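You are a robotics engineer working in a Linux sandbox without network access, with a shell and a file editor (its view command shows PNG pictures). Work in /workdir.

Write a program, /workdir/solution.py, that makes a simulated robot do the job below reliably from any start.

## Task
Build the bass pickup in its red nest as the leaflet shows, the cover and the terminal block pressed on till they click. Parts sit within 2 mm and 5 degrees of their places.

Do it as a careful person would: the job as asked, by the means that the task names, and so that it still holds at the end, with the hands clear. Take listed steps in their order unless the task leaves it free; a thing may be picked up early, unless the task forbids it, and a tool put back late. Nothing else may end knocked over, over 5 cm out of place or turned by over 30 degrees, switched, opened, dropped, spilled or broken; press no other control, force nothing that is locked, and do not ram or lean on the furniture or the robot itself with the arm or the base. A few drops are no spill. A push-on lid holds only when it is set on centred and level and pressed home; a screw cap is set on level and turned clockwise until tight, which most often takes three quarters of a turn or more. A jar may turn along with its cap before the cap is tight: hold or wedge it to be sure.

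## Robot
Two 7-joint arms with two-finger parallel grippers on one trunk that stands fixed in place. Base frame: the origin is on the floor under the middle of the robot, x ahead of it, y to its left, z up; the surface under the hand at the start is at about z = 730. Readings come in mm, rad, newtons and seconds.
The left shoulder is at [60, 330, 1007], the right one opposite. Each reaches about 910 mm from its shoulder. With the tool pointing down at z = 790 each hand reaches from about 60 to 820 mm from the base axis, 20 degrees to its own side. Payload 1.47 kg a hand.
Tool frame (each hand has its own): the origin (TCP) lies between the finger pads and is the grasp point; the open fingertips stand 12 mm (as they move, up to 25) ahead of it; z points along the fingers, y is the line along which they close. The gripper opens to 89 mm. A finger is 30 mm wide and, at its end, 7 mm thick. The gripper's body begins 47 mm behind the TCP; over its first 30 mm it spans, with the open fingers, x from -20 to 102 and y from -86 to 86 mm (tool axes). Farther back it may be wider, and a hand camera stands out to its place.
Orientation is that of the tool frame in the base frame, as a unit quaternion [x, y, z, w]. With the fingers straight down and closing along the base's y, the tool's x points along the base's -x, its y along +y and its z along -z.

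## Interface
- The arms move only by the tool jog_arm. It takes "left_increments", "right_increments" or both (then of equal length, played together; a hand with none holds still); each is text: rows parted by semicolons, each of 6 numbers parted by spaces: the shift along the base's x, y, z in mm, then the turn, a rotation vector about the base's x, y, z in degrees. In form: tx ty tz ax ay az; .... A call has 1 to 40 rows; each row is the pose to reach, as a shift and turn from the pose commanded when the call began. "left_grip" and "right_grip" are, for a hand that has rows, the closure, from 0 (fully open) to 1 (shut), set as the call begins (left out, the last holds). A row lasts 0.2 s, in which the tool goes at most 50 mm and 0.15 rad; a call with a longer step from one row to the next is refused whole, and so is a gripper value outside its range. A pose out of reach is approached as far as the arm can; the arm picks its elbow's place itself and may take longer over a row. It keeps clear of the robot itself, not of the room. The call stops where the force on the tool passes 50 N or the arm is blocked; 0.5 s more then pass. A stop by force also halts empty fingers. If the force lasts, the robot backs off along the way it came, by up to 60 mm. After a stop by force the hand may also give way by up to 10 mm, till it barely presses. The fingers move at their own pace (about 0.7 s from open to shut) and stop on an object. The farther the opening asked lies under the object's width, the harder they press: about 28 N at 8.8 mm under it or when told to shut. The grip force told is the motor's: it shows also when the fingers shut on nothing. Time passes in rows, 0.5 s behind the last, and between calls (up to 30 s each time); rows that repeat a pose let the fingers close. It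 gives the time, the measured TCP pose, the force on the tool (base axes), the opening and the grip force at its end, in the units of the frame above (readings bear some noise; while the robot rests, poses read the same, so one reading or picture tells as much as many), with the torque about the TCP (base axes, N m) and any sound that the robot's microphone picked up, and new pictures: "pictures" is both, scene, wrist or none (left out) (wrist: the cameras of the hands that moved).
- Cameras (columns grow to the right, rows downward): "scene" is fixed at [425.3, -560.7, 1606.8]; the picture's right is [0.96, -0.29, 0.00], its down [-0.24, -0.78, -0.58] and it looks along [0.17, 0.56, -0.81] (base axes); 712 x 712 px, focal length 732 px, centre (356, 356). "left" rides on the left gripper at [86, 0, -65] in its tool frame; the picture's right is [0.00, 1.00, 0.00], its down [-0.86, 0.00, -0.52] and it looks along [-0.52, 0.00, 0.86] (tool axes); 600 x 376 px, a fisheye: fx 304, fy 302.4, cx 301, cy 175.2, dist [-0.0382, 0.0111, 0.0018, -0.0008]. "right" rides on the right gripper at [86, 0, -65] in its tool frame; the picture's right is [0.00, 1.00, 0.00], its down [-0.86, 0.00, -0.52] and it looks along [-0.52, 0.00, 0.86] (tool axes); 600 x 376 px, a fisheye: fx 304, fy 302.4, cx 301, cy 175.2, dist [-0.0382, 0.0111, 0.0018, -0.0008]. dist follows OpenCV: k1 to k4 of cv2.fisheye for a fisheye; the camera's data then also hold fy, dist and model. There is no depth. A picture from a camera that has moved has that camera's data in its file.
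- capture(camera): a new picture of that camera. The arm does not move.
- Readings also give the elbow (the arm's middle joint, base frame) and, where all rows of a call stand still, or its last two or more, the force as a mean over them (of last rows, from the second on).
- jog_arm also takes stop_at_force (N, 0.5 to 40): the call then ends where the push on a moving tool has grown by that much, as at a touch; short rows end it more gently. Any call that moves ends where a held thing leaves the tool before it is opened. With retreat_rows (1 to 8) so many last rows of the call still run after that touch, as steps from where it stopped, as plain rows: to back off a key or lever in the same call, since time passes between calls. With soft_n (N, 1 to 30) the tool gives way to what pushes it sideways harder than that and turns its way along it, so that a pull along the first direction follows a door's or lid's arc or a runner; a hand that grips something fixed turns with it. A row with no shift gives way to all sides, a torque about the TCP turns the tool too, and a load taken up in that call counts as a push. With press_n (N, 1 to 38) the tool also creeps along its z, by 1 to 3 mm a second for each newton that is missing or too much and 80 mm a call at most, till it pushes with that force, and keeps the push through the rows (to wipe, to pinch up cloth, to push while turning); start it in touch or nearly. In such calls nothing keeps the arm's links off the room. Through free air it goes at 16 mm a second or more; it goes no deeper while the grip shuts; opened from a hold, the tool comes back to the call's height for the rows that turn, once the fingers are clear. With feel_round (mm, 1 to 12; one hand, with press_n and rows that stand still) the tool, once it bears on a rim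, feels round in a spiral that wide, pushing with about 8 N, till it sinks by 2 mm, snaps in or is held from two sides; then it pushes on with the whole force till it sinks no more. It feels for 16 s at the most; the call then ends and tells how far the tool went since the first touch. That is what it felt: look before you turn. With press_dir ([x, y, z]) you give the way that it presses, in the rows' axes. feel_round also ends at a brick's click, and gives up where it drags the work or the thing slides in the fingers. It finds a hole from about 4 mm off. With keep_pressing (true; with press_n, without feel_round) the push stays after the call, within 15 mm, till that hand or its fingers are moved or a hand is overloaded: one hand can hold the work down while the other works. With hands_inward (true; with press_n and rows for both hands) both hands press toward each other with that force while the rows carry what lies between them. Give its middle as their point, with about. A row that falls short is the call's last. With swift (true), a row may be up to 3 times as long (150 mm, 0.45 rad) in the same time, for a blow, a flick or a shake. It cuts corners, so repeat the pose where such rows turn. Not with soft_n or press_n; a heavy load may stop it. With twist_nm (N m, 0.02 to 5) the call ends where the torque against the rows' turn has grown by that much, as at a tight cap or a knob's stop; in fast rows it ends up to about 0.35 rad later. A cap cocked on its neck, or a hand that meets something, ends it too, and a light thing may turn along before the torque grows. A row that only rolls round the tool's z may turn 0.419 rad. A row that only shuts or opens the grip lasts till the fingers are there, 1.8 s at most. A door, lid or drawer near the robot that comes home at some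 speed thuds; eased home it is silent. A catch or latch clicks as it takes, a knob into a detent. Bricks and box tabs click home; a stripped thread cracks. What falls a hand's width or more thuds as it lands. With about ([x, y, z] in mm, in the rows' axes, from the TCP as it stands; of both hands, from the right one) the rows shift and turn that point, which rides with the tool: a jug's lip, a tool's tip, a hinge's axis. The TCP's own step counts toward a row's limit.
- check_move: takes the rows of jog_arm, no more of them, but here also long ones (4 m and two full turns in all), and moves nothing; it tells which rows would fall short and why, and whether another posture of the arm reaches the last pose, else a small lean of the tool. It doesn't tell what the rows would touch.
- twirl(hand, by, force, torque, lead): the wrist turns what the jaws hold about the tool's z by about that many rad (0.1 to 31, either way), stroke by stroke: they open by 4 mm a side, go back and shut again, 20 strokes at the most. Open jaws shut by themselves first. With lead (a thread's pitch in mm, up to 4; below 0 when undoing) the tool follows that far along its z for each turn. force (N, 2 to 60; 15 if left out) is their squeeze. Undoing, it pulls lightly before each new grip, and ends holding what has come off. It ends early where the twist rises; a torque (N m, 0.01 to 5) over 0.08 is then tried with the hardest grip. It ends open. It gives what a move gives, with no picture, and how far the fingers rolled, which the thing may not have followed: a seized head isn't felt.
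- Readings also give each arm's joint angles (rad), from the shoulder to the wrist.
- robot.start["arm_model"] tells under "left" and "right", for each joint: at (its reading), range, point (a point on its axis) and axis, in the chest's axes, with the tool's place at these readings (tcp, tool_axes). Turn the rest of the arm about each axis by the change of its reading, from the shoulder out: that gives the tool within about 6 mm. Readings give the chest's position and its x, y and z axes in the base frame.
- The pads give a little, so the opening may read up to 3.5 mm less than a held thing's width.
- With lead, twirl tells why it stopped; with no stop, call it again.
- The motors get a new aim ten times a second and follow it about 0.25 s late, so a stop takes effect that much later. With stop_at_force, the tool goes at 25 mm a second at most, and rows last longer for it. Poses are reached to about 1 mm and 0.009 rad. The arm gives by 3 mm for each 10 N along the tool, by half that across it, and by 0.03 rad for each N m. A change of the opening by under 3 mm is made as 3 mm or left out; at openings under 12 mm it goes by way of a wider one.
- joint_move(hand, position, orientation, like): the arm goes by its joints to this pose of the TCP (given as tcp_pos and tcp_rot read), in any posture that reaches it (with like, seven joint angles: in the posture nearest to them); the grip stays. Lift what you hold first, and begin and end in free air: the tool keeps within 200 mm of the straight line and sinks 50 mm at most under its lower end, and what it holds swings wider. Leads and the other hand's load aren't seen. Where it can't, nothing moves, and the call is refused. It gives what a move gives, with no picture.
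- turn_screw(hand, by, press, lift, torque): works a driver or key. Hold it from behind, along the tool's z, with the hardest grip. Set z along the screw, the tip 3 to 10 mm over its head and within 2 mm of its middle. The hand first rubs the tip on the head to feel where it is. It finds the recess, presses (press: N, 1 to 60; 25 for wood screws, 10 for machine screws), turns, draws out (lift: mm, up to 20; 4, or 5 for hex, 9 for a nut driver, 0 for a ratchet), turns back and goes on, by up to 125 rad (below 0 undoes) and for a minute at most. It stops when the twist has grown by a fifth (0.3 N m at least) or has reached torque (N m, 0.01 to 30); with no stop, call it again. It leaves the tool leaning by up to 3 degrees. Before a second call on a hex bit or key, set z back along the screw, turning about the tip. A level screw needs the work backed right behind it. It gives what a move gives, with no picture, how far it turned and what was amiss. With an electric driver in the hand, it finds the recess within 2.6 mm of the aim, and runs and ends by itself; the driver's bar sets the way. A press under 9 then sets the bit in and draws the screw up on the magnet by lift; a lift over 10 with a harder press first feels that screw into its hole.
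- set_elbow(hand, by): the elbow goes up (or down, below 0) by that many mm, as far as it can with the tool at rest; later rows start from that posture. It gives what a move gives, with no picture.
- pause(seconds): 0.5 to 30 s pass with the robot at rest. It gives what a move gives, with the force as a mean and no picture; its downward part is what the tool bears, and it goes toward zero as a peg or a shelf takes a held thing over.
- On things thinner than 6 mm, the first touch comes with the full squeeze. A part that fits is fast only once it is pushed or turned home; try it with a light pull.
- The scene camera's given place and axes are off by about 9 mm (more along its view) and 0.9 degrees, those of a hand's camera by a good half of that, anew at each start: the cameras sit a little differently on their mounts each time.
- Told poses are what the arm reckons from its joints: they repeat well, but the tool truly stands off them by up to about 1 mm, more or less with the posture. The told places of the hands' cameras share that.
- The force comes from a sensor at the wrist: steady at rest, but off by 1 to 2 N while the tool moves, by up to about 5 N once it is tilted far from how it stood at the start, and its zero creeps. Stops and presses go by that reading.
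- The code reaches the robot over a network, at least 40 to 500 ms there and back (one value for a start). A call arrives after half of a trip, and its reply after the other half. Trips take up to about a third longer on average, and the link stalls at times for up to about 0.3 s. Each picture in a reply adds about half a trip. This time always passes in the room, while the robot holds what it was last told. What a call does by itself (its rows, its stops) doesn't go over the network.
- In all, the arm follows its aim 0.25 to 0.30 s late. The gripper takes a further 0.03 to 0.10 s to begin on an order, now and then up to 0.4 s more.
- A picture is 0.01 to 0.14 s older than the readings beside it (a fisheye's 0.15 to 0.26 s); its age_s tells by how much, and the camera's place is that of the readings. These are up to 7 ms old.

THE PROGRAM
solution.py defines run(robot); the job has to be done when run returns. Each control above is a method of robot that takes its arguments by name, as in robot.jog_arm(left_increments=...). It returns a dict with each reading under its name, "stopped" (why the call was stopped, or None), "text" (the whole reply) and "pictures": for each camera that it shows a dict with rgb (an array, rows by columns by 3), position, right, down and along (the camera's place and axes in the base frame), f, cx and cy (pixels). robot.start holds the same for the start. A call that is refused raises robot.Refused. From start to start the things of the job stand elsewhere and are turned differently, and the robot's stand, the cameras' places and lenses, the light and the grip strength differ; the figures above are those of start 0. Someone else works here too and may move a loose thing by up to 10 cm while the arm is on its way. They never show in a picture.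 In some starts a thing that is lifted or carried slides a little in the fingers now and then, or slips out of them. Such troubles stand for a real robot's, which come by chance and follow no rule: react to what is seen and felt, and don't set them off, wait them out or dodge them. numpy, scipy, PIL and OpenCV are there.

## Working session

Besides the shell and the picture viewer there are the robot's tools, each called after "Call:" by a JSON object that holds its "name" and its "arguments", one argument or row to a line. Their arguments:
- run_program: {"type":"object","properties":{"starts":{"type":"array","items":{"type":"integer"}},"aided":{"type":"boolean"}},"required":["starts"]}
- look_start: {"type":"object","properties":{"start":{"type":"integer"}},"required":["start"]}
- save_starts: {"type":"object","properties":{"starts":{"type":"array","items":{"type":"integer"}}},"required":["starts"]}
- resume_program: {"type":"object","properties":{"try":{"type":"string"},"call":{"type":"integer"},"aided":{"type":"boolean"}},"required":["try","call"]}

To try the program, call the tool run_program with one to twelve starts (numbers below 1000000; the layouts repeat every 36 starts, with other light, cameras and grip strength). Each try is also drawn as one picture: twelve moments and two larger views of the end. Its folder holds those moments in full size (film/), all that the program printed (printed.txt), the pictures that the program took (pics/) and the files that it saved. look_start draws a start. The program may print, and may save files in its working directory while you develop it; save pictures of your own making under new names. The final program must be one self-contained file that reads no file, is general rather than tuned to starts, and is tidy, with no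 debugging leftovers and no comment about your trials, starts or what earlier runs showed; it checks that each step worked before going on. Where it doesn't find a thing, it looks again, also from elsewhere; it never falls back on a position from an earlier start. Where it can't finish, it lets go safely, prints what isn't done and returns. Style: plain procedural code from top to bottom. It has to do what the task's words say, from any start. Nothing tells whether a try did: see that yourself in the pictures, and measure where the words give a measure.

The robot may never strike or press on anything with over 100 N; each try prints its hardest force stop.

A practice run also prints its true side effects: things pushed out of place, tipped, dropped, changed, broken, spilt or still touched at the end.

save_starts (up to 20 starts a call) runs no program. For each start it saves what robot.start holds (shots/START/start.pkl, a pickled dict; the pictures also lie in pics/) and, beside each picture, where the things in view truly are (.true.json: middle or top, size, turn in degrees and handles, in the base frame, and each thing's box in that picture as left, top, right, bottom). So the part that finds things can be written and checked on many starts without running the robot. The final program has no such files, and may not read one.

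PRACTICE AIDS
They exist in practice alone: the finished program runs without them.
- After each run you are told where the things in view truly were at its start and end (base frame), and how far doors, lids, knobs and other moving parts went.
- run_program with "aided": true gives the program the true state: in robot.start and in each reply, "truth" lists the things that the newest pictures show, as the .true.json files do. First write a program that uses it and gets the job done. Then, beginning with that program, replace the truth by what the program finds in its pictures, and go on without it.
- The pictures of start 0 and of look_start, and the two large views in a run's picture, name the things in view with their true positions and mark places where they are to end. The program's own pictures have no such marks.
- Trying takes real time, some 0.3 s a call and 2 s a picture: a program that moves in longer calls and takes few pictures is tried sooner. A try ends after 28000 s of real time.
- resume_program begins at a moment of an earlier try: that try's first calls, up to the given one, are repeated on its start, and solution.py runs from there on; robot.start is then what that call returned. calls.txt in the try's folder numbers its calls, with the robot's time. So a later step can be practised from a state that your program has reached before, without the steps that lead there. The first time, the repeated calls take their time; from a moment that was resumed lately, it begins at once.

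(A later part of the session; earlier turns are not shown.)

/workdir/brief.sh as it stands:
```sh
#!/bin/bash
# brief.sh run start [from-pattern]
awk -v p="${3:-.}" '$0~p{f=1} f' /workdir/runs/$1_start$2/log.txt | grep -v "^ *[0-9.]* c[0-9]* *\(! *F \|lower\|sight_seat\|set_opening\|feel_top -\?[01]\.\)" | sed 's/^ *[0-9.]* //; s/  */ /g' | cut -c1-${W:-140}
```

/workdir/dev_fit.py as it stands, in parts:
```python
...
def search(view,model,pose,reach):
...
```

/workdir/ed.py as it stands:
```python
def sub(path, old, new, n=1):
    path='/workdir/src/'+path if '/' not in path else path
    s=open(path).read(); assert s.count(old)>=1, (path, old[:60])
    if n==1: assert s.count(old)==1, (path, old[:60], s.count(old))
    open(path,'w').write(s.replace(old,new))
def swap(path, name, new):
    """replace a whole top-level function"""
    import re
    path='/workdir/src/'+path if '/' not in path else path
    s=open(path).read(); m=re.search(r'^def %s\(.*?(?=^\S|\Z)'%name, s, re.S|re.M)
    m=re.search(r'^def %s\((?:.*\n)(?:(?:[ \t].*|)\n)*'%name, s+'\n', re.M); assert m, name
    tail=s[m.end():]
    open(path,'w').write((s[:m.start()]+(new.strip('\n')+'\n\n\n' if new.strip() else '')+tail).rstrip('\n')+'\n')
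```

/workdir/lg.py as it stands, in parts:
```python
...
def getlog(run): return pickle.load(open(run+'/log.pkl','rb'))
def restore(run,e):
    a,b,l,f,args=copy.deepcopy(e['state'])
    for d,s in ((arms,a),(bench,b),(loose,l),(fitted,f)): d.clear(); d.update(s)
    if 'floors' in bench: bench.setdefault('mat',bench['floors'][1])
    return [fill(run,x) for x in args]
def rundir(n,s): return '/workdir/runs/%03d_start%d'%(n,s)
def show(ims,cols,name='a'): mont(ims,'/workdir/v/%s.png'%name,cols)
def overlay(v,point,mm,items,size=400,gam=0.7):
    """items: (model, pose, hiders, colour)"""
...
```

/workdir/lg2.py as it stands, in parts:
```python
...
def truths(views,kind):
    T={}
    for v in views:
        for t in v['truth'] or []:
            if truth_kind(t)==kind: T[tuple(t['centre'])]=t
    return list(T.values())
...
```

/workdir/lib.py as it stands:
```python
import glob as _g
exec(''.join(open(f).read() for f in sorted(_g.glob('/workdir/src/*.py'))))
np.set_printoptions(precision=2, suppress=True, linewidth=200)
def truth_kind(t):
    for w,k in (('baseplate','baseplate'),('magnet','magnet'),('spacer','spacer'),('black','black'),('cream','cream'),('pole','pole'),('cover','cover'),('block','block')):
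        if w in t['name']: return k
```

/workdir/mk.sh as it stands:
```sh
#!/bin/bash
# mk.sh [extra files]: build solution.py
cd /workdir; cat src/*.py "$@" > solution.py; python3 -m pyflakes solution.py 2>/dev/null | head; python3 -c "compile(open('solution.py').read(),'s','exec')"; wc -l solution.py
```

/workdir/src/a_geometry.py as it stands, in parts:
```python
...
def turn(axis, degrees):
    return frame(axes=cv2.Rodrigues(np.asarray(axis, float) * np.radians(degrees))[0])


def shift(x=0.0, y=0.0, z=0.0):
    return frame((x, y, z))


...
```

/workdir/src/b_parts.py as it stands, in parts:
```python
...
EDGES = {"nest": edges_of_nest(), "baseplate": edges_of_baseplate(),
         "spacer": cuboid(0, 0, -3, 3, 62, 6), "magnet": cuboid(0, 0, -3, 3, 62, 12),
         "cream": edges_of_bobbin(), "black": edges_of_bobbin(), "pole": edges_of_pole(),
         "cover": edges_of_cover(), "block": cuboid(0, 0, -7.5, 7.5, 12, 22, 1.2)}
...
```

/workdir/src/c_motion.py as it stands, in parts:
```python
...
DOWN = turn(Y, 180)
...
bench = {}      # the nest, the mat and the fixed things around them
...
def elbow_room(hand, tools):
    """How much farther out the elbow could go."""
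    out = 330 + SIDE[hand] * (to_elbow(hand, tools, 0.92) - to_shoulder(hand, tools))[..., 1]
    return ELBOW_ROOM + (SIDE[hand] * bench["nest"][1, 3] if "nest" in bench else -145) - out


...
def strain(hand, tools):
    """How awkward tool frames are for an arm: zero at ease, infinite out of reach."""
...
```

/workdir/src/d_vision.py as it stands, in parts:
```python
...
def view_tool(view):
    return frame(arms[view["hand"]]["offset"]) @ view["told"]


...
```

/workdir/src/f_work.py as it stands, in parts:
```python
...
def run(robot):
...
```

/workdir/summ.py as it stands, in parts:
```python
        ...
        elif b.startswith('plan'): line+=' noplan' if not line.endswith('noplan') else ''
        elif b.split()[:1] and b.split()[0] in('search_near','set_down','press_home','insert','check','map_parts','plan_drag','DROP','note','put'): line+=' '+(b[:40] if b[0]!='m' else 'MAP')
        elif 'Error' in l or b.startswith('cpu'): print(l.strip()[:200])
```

```bash
cd /workdir && cat > anom.py <<'E'
# print only the parts whose handling was not the plain one
import sys,subprocess,re
out=subprocess.run(['python3','summ.py']+sys.argv[1:],capture_output=True,text=True).stdout
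for l in out.splitlines():
    l=l.replace(' !the held thing left the tool! press_home',' press_home')
    if l.startswith('==') or 'cpu' in l: print(l[:100] if 'cpu' not in l else '   '+l[:70]); continue
    if re.search(r'!|NONE|MOVED|FAIL|NOTIN|False|noplan|search|check|insert|thud|plan_push|Error',l):
        l=re.sub(r' h\.\d+(?![\d(])','',l); l=re.sub(r' vT?-?\d+\.\d| top-?0\.\d','',l)
        print(l[:420])
E
python3 anom.py runs/028_* | grep -v "block False"
```

```text
== runs/028_start252
110 baseplate :  !the arm was blocked! MAP x w54.0 T(r t-0 c0.3) feel[-0.5,1.3,0.5]? in(-0.4,1.3,0.1/0.0) fit(-0.3,-0.0,0.2;-0.4,0.3).58
   828.1 c305 cpu 46 elbow (624.1, 11) nest [702.95 -76.41 761.38]
== runs/028_start253
127 baseplate :  MAP xMOVED search_near baseplate True [398.61 204.9 x w54.0 T(l t-0 c0.9) feel[-0.7,-0.4,0.2] in(-0.5,-0.6,-0.5/0.0) fit(0.5,-0.6,-0.5;0.0,-0.2).56
200 spacer 1 :  x w5.6 T(l t-0 c1.2) !the held thing left the tool! insert spacer 1 lost search_near spacer True [631.84 329.09 7 x w5.6 T(l t-0 c2.9) h.60(1.6,0.1,-0.6) h.60(1.6,0.1,-0.6) feel[1.1,-0.3,0.1] in(1.1,-0.3,0.2/1.0) fit(0.4,-0.6,-0.2;-0.1,0.1).53
347 cream :  x w22.0 T(l t14 c2.1) !the held thing left the tool! insert cream bobbin lost search_near cream True [799.78 372.53 74 x w22.0 T(l t7 c1.6) in(0.1,-0.2,1.6/0.0) fit(0.7,-0.0,0.7;0.0,-0.4).93
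   883.2 c323 cpu 54 elbow (627.0, 6) nest [652.64  73.27 762.22]
== runs/028_start254
1271 pole 8 False :  xNONE search_near pole False x w0.0 T(r t-26 c16.7 stage FAIL) search_near pole True [468.28 124.82 739 xMOVED x w0.0 T(l t-26 c20.5 stage FAIL) search_near pole True [468.43 123.66 738 x noplan search_near pole False search_near pole True [ 468.54  111.1    xMOVED x w0.0 T(r t-26 c16.5 stage FAIL) search_near pole True [452.89 109.2  740 xMOVED search_near pole False xMOVED search_near pole True
   1274.8 c423 cpu 85 elbow (627.0, 6) nest [652.59  22.56 761.89]
== runs/028_start255
   927.7 c302 cpu 56 elbow (627.1, 12) nest [652.53 -26.27 761.41]
== runs/028_start256
111 baseplate :  !the arm was blocked (upper arm on something outside)! MAP x w53.6 T(r t4 c0.4) feel[0.2,-0.6,0.0]? in(0.0,-0.2,-0.3/0.0) fit(0.6,-0.1,-0.1;0.1,-0.6).58
   875.6 c331 cpu 39 elbow (584.0, 12) nest [ 702.87 -127.13  761.94]
== runs/028_start257
   747.0 c300 cpu 58 elbow (627.0, 6) nest [702.75  22.68 762.15]
== runs/028_start258
178 baseplate :  MAP x w54.0 T(l t-0 c0.3) !the held thing left the tool! insert baseplate lost search_near baseplate True [605.69 308.9 x w26.8 T(l t0 c4.2 stage) set_down baseplate True x w54.0 T(l t-0 c1.2) feel[0.0,0.7,0.5]? in(-0.0,0.7,-0.1/0.0) fit(-0.3,-0.2,-0.1;-0.1,0.4).32
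350 spacer 1 :  xMOVED x w5.5 T(l t-0 c1.8) h.35(-2.5,0.0,-0.0) h.35(-2.5,0.0,-0.0) h.32(-2.5,0.0,-0.0) feel[1.0,1.1,-0.7]? feel[-1.8,7.0,-0.3]? NOTIN(-0.6,7.9,5.2/1.0) h.42(-1.7,0.0,0.0) h.32(-1.7,0.0,0.0) feel[-2.0,2.3,-0.7]? feel[-5.7,-0.6,1.6]? NOTIN(-6.9,2.3,6.4/1.0) h.38(-1.6,-0.1,-0.1) set_down spacer True insert spacer 1 back x w5.5 T(l t-0 c1.8) feel[-0.6,1.3,0.3] in(-0.2,1.3,-0.1/1.0) fit(-0.2,0.2,-0.0;-0.4
409 spacer 2 :  xMOVED x w5.5 T(l t-0 c1.2) feel[-0.8,-0.9,-0.4]? in(-0.9,-1.2,-0.9/1.0) fit(0.1,0.2,-0.1;0.2,-0.9).50
566 black :  xMOVED search_near black True [525.52 199.96 74 x w22.1 T(l t-0 c1.5) feel[-1.0,-1.0,0.0] in(-0.9,-1.7,3.8/4.9) fit(0.6,-0.2,1.4;0.1,-1.1).47
866 cover :  xNONE search_near cover True [454.79 -54.38 74 w51.6 T(r t-5 c0.6) in(0.6,-0.2,1.3/0.0) HEARD-snap press_home cover True
   1147.9 c361 cpu 66 elbow (627.1, 6) nest [652.56 -27.16 761.89]
== runs/028_start259
121 baseplate :  MAP xMOVED search_near baseplate True [416.77 223.8 x w54.0 T(l t5 c0.9) feel[-0.5,0.8,0.9]? in(0.1,0.6,0.7/0.0) fit(0.1,0.2,-0.1;0.1,-0.5).60
856 pole 8 False :  xNONE search_near pole False search_near pole True [671.05 100.85 772 noplan xNONE search_near pole True [631.82  11.37 775 xNONE search_near pole False search_near pole True [652.99  36.84 768 noplan xNONE search_near pole False
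   859.8 c286 cpu 53 elbow (627.1, 7) nest [652.41  73.13 762.19]
== runs/028_start260
125 baseplate :  MAP x w54.0 T(l t5 c0.3) !the held thing left the tool! insert baseplate lost search_near baseplate True [441.89 164.0 x w54.0 T(l t5 c0.3) feel[-0.4,0.2,0.0] in(-0.5,0.3,-0.8/0.0) fit(0.3,-0.1,0.5;0.4,-0.7).47
1357 pole 8 False :  xNONE search_near pole True [ 475.72 -187.41   xMOVED x w0.0 T(r t-0 c2.3 FAIL) search_near pole True [ 475.72 -196.03   xMOVED x w0.0 T(r t-0 c2.2 FAIL) search_near pole True [ 473.9  -174.     xMOVED search_near pole False xMOVED xNONE search_near pole False xNONE search_near pole False search_near pole False MAP noplan xNONE search_near pole True [ 953.7  -142.55   noplan search_near pole Fals
   1362.5 c392 cpu 92 elbow (627.1, 6) nest [652.68  73.04 762.39]
== runs/028_start261
116 baseplate :  !the arm was blocked! MAP x w53.6 T(r t-6 c0.3) feel[0.2,1.8,0.1]? in(0.3,2.8,-0.1/0.0) fit(-0.5,-0.1,0.4;0.1,0.8).54
   912.0 c325 cpu 45 elbow (623.1, 6) nest [702.89 -76.83 761.88]
== runs/028_start262
252 spacer 1 :  x w5.6 T(l t-0 c1.8) feel[-1.1,2.4,-1.1] in(-1.2,1.4,0.4/1.0) fit(-0.5,0.1,0.7;-0.0,-2.1).47 fit(-0.4,0.1,0.5;0.4,-1.8).53 check spacer 1 NOT SEATED x w62.0 T(r t-0 c2.9 stage) set_down spacer True x w5.6 T(r t-0 c1.2) feel[1.3,0.9,0.0] in(1.1,0.9,0.8/1.0) fit(-0.2,0.5,-0.4;-0.4,-0.1).58
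   1033.3 c346 cpu 63 elbow (627.1, 10) nest [652.44 -26.25 761.91]
== runs/028_start263
276 black :  x w22.0 T(l t9 c1.5) feel[0.8,0.1,-5.1]?the held thing left the tool NOTIN(1.0,-0.7,8.1/4.9) insert black bobbin lost fit(0.6,0.2,-0.2;0.1,-0.2).53
   711.2 c282 cpu 38 elbow (627.0, 6) nest [653.16 -25.86 761.67]
```

```bash
cd /workdir && for s in 252 256 261; do head -8 runs/028_start$s/log.txt | cut -c1-200; head -16 runs/028_start$s/calls.txt | cut -c1-150; done
```

```text
  20.0 c6    ! the arm was blocked  F [0.  0.1 0.1] w 88.7
  38.4 c11 calibrate right [702.99 -76.44 761.71   0.     0.   -90.  ] 0.74 [-4.56  2.88 -6.45 -0.01 -0.04 -0.1 ]
  55.5 c14 calibrate left [702.91 -76.39 761.05   0.     0.   -89.95] 0.71 [ 2.09  1.9   6.07  0.22 -0.29  0.14]
  55.5 c14 map_parts baseplate:[576  34 742] block:[ 666 -254  745]L cream:[859 242 746] cover:[ 541 -311  749] magnet:[677 116 750] spacer:[668 214 750],[707 214 750] black:[575 256 746] pole:[ 769 -
  72.1 c16 examine baseplate #16 [575.18  32.84 741.88] d[-0.59 -0.8   0.  ] lean 0
  77.3 c19 lower free left [-0.12 -0.01  0.12] F [0.3 0.1 0.2]
  79.1 c20 set_opening shut to 54.0
  80.6 c21 take baseplate right tilt -0 cost 0.3 drop 0.0 open 64 seat True w 54.0 
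1 4.3 s joint_move
2 8.0 s joint_move
3 12.2 s jog_arm
4 14.4 s jog_arm
5 16.4 s jog_arm
6 20.0 s jog_arm
7 24.1 s jog_arm
8 26.4 s jog_arm
9 28.4 s jog_arm
10 32.5 s jog_arm
11 38.4 s jog_arm
12 43.7 s jog_arm
13 49.6 s jog_arm
14 55.5 s jog_arm
15 67.2 s jog_arm
16 72.1 s jog_arm
  22.3 c6    ! the arm was blocked (upper arm on something outside)  F [0.1 0.  0. ] w 88.7
  39.9 c11 calibrate right [ 702.65 -127.1   761.6    -0.     -0.    -90.11] 0.72 [ 0.87  1.79 -0.28  0.48  0.21  0.16]
  54.7 c14 calibrate left [ 703.09 -127.16  762.28    0.      0.    -89.96] 0.70 [-0.22 -2.09  1.24  0.85  0.23  0.46]
  54.7 c14 map_parts baseplate:[513  -3 739] block:[ 716 -425  746]L cream:[818 153 746] cover:[ 548 -421  750] magnet:[678  65 751] spacer:[669 164 751],[708 164 751] black:[662 258 746] pole:[ 630 -
  70.1 c16 examine baseplate #16 [514.28  -3.38 740.42] d[ 0.88 -0.87  1.49] lean 9
  74.9 c19 lower free left [-0.28  0.02  0.21] F [ 0.1 -0.2  0. ]
  76.7 c20 set_opening shut to 53.6
  78.2 c21 take baseplate right tilt 4 cost 0.4 drop 0.0 open 64 seat True w 53.6 
1 6.5 s joint_move
2 10.3 s joint_move
3 15.1 s jog_arm
4 17.0 s jog_arm
5 18.9 s jog_arm
6 22.3 s jog_arm
7 26.4 s jog_arm
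8 28.5 s jog_arm
9 30.6 s jog_arm
10 34.5 s jog_arm
11 39.9 s jog_arm
12 44.1 s jog_arm
13 49.1 s jog_arm
14 54.7 s jog_arm
15 66.0 s jog_arm
16 70.1 s jog_arm
  21.0 c6    ! the arm was blocked  F [0.1 0.1 0. ] w 88.8
  40.2 c11 calibrate right [702.79 -76.74 761.83  -0.    -0.   -90.03] 0.74 [-3.29  6.11  3.11  0.31  0.16 -0.14]
  57.2 c14 calibrate left [702.99 -76.92 761.94   0.     0.   -89.97] 0.73 [ 0.25 -3.2   5.2   0.56 -0.05  0.15]
  57.2 c14 map_parts baseplate:[506 166 740] block:[605 -75 746]L cream:[895 194 746] cover:[ 719 -472  750] magnet:[678 116 751] spacer:[668 214 751],[708 214 751] black:[752  86 746] pole:[ 625 -108
  74.0 c16 examine baseplate #16 [504.92 167.43 740.39] d[-0.95  1.13  0.47] lean 6
  79.9 c19 lower free left [ 0.05 -0.03  0.7 ] F [0.3 0.  0.3]
  81.7 c20 set_opening shut to 53.6
  83.4 c21 take baseplate right tilt -6 cost 0.3 drop 0.0 open 64 seat True w 53.6 
1 4.7 s joint_move
2 8.4 s joint_move
3 12.7 s jog_arm
4 14.9 s jog_arm
5 17.2 s jog_arm
6 21.0 s jog_arm
7 25.3 s jog_arm
8 27.5 s jog_arm
9 29.8 s jog_arm
10 34.1 s jog_arm
11 40.2 s jog_arm
12 45.1 s jog_arm
13 51.2 s jog_arm
14 57.2 s jog_arm
15 69.1 s jog_arm
16 74.0 s jog_arm
```

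```bash
cd /workdir && grep -l "blocked" runs/0[12]*/log.txt | tr '\n' ' '; diff <(sed -n '/^def park/,/^def viewpoint/p' src_old6/c_motion.py) <(sed -n '/^def park/,/^def viewpoint/p' src/c_motion.py); grep -h "^ *[0-9.]* c[0-9]* cpu" runs/01[69]*/log.txt | cut -c1-100
```

```text
runs/013_start144/log.txt runs/013_start148/log.txt runs/026_start220/log.txt runs/026_start225/log.txt runs/026_start229/log.txt runs/027_start220/log.txt runs/027_start225/log.txt runs/027_start229/log.txt runs/028_start252/log.txt runs/028_start256/log.txt runs/028_start261/log.txt 4c4
<                       for x, y, yaw in product((420, 490, 560), (470, 420, 370, 320), range(0, 360, 15))])
---
>                       for x, y, yaw in product((420, 490, 560, 630), (470, 440), range(0, 360, 15))])
 156.0 c48 cpu 28 elbow (621.2, 43) nest [653.23  72.85 761.35]
 643.2 c285 cpu 24 elbow (590.9, 15) nest [703.48 -76.82 761.43]
1159.1 c392 cpu 30 elbow (558.0, 7) nest [652.83 -27.68 762.19]
 354.6 c116 cpu 27 elbow (578.0, 112) nest [653.32 -26.97 761.9 ]
 786.0 c286 cpu 25 elbow (591.1, 16) nest [652.41 -76.91 761.78]
 729.9 c308 cpu 25 elbow (557.9, 6) nest [ 702.29 -126.9   761.47]
 633.5 c276 cpu 24 elbow (590.0, 124) nest [703.04  72.98 761.79]
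1221.0 c420 cpu 30 elbow (559.1, 6) nest [ 702.71 -127.97  761.61]
 715.3 c291 cpu 26 elbow (602.0, 136) nest [701.79  73.82 761.45]
 315.3 c120 cpu 23 elbow (587.0, 120) nest [702.61  23.06 761.87]
```

```bash
cd /workdir && grep -H "blocked" runs/02[67]*/log.txt | cut -c1-170; cat > t90.py <<'E'
exec(open('/workdir/lib.py').read())
for ny in (None,-127,-77,-27,23,73):
    bench.clear()
    if ny is not None: bench['nest']=shift(700,ny,762)
    s=''
    for x in (420,490,560,630,700):
        for y in (470,440,410,380,350,320):
            goals=np.array([shift(x,y,950)@turn(Z,yaw)@DOWN for yaw in range(0,360,15)])
            st=strain('left',goals); s+=' %4.0f/%-4.1f'%(elbow_room('left',goals)[0],min(st.min(),99))
        s+='\n'
    print(ny); print(s,end='')
    if ny==-77: break
E
python3 t90.py
```

```text
runs/026_start220/log.txt:  22.9 c6    ! the arm was blocked (upper arm on something outside)  F [0.5 0.4 0.1] w 88.8
runs/026_start220/log.txt:  68.2 c15    ! the arm was blocked (forearm on something outside)  F [-0.2  0.   0.4] w 88.8
runs/026_start225/log.txt:  19.3 c6    ! the arm was blocked  F [ 0.5 -0.2  0.2] w 88.9
runs/026_start229/log.txt:  19.0 c6    ! the arm was blocked (upper arm on something outside)  F [ 0.2 -0.2 -0.1] w 88.8
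runs/026_start229/log.txt:  64.4 c15    ! the arm was blocked (forearm on something outside)  F [0.1 0.  0. ] w 88.8
runs/027_start220/log.txt:  22.9 c6    ! the arm was blocked (upper arm on something outside)  F [0.3 0.5 0.4] w 88.8
runs/027_start225/log.txt:  19.4 c6    ! the arm was blocked (forearm on something outside)  F [0.4 0.2 0. ] w 88.9
runs/027_start229/log.txt:  19.0 c6    ! the arm was blocked (upper arm on something outside)  F [ 0.1 -0.1  0. ] w 88.8
None
  -92/99.0  -87/99.0  -81/99.0  -73/99.0  -63/99.0  -50/99.0
  -75/99.0  -69/99.0  -61/99.0  -52/99.0  -41/99.0  -27/99.0
  -49/99.0  -42/99.0  -33/99.0  -23/99.0  -12/99.0    1/2.5 
  -11/99.0   -3/99.0    5/1.5    15/0.2    27/0.0    40/0.0 
   51/0.0    56/0.0    64/0.0    73/0.0    85/0.0    98/0.0 
-127
  -74/99.0  -69/99.0  -63/99.0  -55/99.0  -45/99.0  -32/99.0
  -57/99.0  -51/99.0  -43/99.0  -34/99.0  -23/99.0   -9/99.0
  -31/99.0  -24/99.0  -15/99.0   -5/99.0    6/1.4    19/0.1 
    7/1.1    15/0.2    23/0.0    33/0.0    45/0.0    58/0.0 
   69/0.0    74/0.0    82/0.0    91/0.0   103/0.0   116/0.0 
-77
  -24/99.0  -19/99.0  -13/99.0   -5/99.0    5/2.2    18/0.7 
   -7/99.0   -1/99.0    7/1.4    16/0.4    27/0.3    41/0.3 
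   19/0.1    26/0.1    35/0.1    45/0.1    56/0.1    69/0.1 
   57/0.0    65/0.0    73/0.0    83/0.0    95/0.0   108/0.0 
  119/0.0   124/0.0   132/0.0   141/0.0   153/0.0   166/0.0 
```

```bash
cd /workdir && python3 - <<'E'
from ed import *
sub('c_motion.py','product((420, 490, 560, 630), (470, 440), range(0, 360, 15))','product(range(420, 681, 65), (470, 440), range(0, 360, 15))')
E
./mk.sh dbg.py; cat lg.py | head -40; cat > t91.py <<'E'
exec(open('/workdir/lg2.py').read())
seen=set()
for d in sorted(glob.glob('runs/0[12][0-9]_*')):
    s=int(d.split('start')[1])%36
    if s in seen or int(d[5:8])<13 or not glob.glob(d+'/log.pkl'): continue
    for e in getlog(d):
        if e['fn']=='map_parts':
            b=e['state'][1]
            if b['leaflet']:
                c,h=b['leaflet'][0]; print(s,'(%d %d..%d)'%(c[0,3]-137,c[1,3]-h[1],c[1,3]+h[1]),end=' '); seen.add(s)
            break
E
python3 t91.py
```

```text
2052 solution.py
# replay helpers for logged runs
exec(open('/workdir/dv.py').read())
import json,copy
_idx={}
def pic_file(run,v):
    if run not in _idx:
        _idx[run]=[(f[:-5]+'.png',json.load(open(f))) for f in sorted(glob.glob(run+'/pics/*.json')) if 'true' not in f and 'scene' not in f]
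    p=(v['told']@MOUNT)[:3,3]
    c=[(np.linalg.norm(np.array(j['position'])-p),f) for f,j in _idx[run] if v['hand'] in f.split('/')[-1]]
    if 'sum' in v:
        for _,f in sorted(c)[:12]:
            if int(cv2.imread(f).sum())==v['sum']: return f
    return min(c)[1]
def fill(run,v):
    if isinstance(v,dict) and 'told' in v and 'fx' in v:
        v=dict(v); v['rgb']=cv2.imread(pic_file(run,v))[...,::-1].copy(); v['light']=(v['rgb'].astype(np.float32)/255)**2.2
        return v
    if isinstance(v,list) and v and isinstance(v[0],dict): return [fill(run,x) for x in v]
    return v
def getlog(run): return pickle.load(open(run+'/log.pkl','rb'))
def restore(run,e):
    a,b,l,f,args=copy.deepcopy(e['state'])
    for d,s in ((arms,a),(bench,b),(loose,l),(fitted,f)): d.clear(); d.update(s)
    if 'floors' in bench: bench.setdefault('mat',bench['floors'][1])
    return [fill(run,x) for x in args]
def rundir(n,s): return '/workdir/runs/%03d_start%d'%(n,s)
def show(ims,cols,name='a'): mont(ims,'/workdir/v/%s.png'%name,cols)
def overlay(v,point,mm,items,size=400,gam=0.7):
    """items: (model, pose, hiders, colour)"""
    C=camera(v); back=inverse(C); p=carry(back,point); uv=to_pixels(v,p); s=size/(2*mm*304/np.linalg.norm(p))
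    im=crop(v,point,mm,size,gam,C)
    for model,pose,hid,col in items:
        P=back@pose
        m=model if hid is None else visible_edges(v,model,P,moved(back@view_tool(v),finger_shadows(v['width']))+moved(back,hid))
        if not len(m): continue
        for q in (uv-to_pixels(v,edge_places(m,P)[0]))*s+size/2:
            if np.abs(q).max()<3000: cv2.circle(im,(int(q[0]*8),int(q[1]*8)),9,col,-1,cv2.LINE_AA,3)
    return im
0 (857 -288..142) 1 (807 -140..290) 2 (805 -194..240) 3 (809 -238..194) 4 (857 -344..96) 5 (857 -192..240) 6 (805 -236..194) 7 (807 -148..292) 8 (807 -140..292) 9 (859 -288..142) 10 (807 -238..192) 11 (809 -240..194) 12 (807 -288..140) 13 (855 -342..94) 14 (805 -138..292) 15 (857 -138..290) 16 (857 -344..92) 17 (857 -148..292) 18 (857 -192..238) 19 (807 -138..290) 21 (807 -238..194) 28 (807 -238..194) 32 (807 -140..290) 27 (809 -236..194) 
```

```bash
cd /workdir && W=170 ./brief.sh 028 258 "install.*baseplate" | head -42; grep "calibrate" runs/028_start258/log.txt
```

```text
c51 install baseplate True ==========
c52 examine spacer #52 [621.01 273.16 750.89] d[3.13 9.5 0. ] lean 0
c53 examine spacer #53 [621.94 274.4 750.89] d[0.93 1.24 0. ] lean 0
c61 take spacer left tilt -0 cost 1.8 drop 1.0 open 16 seat True w 5.5 
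c62 sight_held spacer #62 [-2.51 -0.16 0.02 0.04 -0.01 0.42] 0.35
c62 sight_held spacer #62 [-2.51 -0.16 0.02 0.04 -0.01 0.42] 0.35
c63 sight_held spacer #63 [-2.51 -0.21 0.01 0.06 -0. 0.47] 0.32
c66 ! {'l went since the first touch': [1.0, 1.1, -0.7]} F [-3.4 -1.2 1.4] w 5.5
c67 ! {'l went since the first touch': [-1.8, 7.0, -0.3]} F [-5.3 2.8 5. ] w 5.5
c67 feel_in spacer 1 False [-0.56 7.86 5.16] drop 1.0
c68 sight_held spacer #68 [-1.73 -0.18 0.04 0.04 0.01 0.33] 0.42
c69 sight_held spacer #69 [-1.73 -0.2 0.03 0.07 0.01 0.41] 0.32
c72 ! {'l went since the first touch': [-2.0, 2.3, -0.7]} F [-7.9 1. 5.9] w 5.5
c73 ! {'l went since the first touch': [-5.7, -0.6, 1.6]} F [ 6.9 -1.1 3.1] w 5.5
c73 feel_in spacer 1 False [-6.88 2.29 6.4 ] drop 1.0
c75 sight_held spacer #75 [-1.58 0.24 -0.08 -0.08 -0.12 -0.5 ] 0.38
c80 set_down spacer True
c80 insert spacer 1 back
c81 examine spacer #81 [533.76 0.35 742.89] d[2.97 0.04 0. ] lean 0
c89 take spacer left tilt -0 cost 1.8 drop 1.0 open 16 seat True w 5.5 
c90 sight_held spacer #90 [ 0.23 0.16 0.17 -0.03 -0.7 -0.41] 0.54
c90 sight_held spacer #90 [ 0.23 0.16 0.17 -0.03 -0.7 -0.41] 0.54
c91 sight_held spacer #91 [ 0.25 0.16 0.04 -0.05 -0.49 -0.39] 0.53
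c94 ! it sank and bears again, or is held from two sides {'l went since the first touch': [-0.6, 1.3, 0.3]} F [ 0.4 -0.7 0.8] w 5.5
c94 feel_in spacer 1 True [-0.19 1.31 -0.06] drop 1.0
c98 sight_fitted spacer 1 #98 [-0.19 0.21 -0.01 -0.4 -0.16 -0.53] 0.55
c98 install spacer 1 True ==========
c99 examine spacer #99 [657.19 270.63 750.89] d[-1.05 6.97 0. ] lean 0
c100 examine spacer #100 [657.27 271.15 750.89] d[0.08 0.52 0. ] lean 0
c108 take spacer left tilt -0 cost 1.2 drop 1.0 open 16 seat True w 5.5 
c109 sight_held spacer #109 [ 0.62 0.15 0.12 -0.06 -0.58 -0.3 ] 0.54
c109 sight_held spacer #109 [ 0.62 0.15 0.12 -0.06 -0.58 -0.3 ] 0.54
c110 sight_held spacer #110 [ 0.63 0.17 0.11 -0.04 -0.74 -0.35] 0.53
c113 ! {'l went since the first touch': [-0.8, -0.9, -0.4]} F [-2.3 2.1 7.1] w 5.5
c113 feel_in spacer 2 True [-0.91 -1.17 -0.91] drop 1.0
c117 sight_fitted spacer 2 #117 [ 0.11 0.17 -0.12 0.21 -0.87 -0.49] 0.50
c117 install spacer 2 True ==========
c118 examine magnet #118 [627.29 164.86 750.89] d[ 0.24 -0.54 0. ] lean 0
c126 take magnet left tilt -0 cost 0.4 drop 0.1 open 22 seat True w 12.0 
c127 sight_held magnet #127 [ 1.54 -0.08 0.08 0.01 -0.38 0.1 ] 0.60
c127 sight_held magnet #127 [ 1.54 -0.08 0.08 0.01 -0.38 0.1 ] 0.60
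c128 sight_held magnet #128 [ 1.19 -0.03 -0.09 0.04 0.54 0.06] 0.59
  42.4 c11 calibrate right [652.47 -26.67 761.67   0.     0.   -89.87] 0.72 [ 3.49  0.87  0.1   0.55  1.26 -0.25]
  60.3 c14 calibrate left [652.64 -27.64 762.11  -0.    -0.   -90.08] 0.70 [-0.46 -0.9   8.06  0.37 -0.14 -0.06]
```

```bash
cd /workdir && cat > t92.py <<'E'
exec(open('/workdir/lg2.py').read())
d=rundir(28,258); ims=[]
for e in getlog(d):
    if e['fn']=='examine' and e['call'] in(52,53,99):
        v,k,g=restore(d,e); ims.append(overlay(v,g[:3,3],60,[(EDGES[k],e['result'],[],(255,0,0)),(EDGES[k],g,[],(0,0,255))],400))
        print(e['call'],[(t['centre']) for t in truths([v],'spacer')],e['result'][:3,3])
    if e['fn']=='sight_held' and e['call'] in(63,68,90):
        v,k,g=restore(d,e)
        if len(ims)<6: ims.append(overlay(v,(view_tool(v)@g)[:3,3],45,[(EDGES[k],view_tool(v)@e['result'][0],[],(255,0,0))],400))
        print(e['call'],[(t['centre']) for t in truths([v],'spacer')],(view_tool(v)@e['result'][0])[:3,3])
show(ims,3)
E
python3 t92.py
```

```text
52 [[622.0, 275.0, 750.0], [657.0, 271.0, 751.0]] [621.01 273.16 750.89]
53 [[622.0, 275.0, 750.0], [657.0, 271.0, 751.0]] [621.94 274.4  750.89]
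63 [[673.0, -13.0, 774.0], [657.0, 271.0, 751.0]] [672.72 -16.72 775.15]
68 [[671.0, -6.0, 773.0], [657.0, 271.0, 751.0]] [671.09  -8.19 773.48]
90 [[673.0, -17.0, 781.0], [657.0, 271.0, 751.0]] [671.98 -16.79 780.3 ]
90 [[673.0, -17.0, 781.0], [657.0, 271.0, 751.0]] [671.98 -16.79 780.3 ]
99 [[673.0, -16.0, 768.0], [657.0, 271.0, 751.0]] [657.19 270.63 750.89]
```

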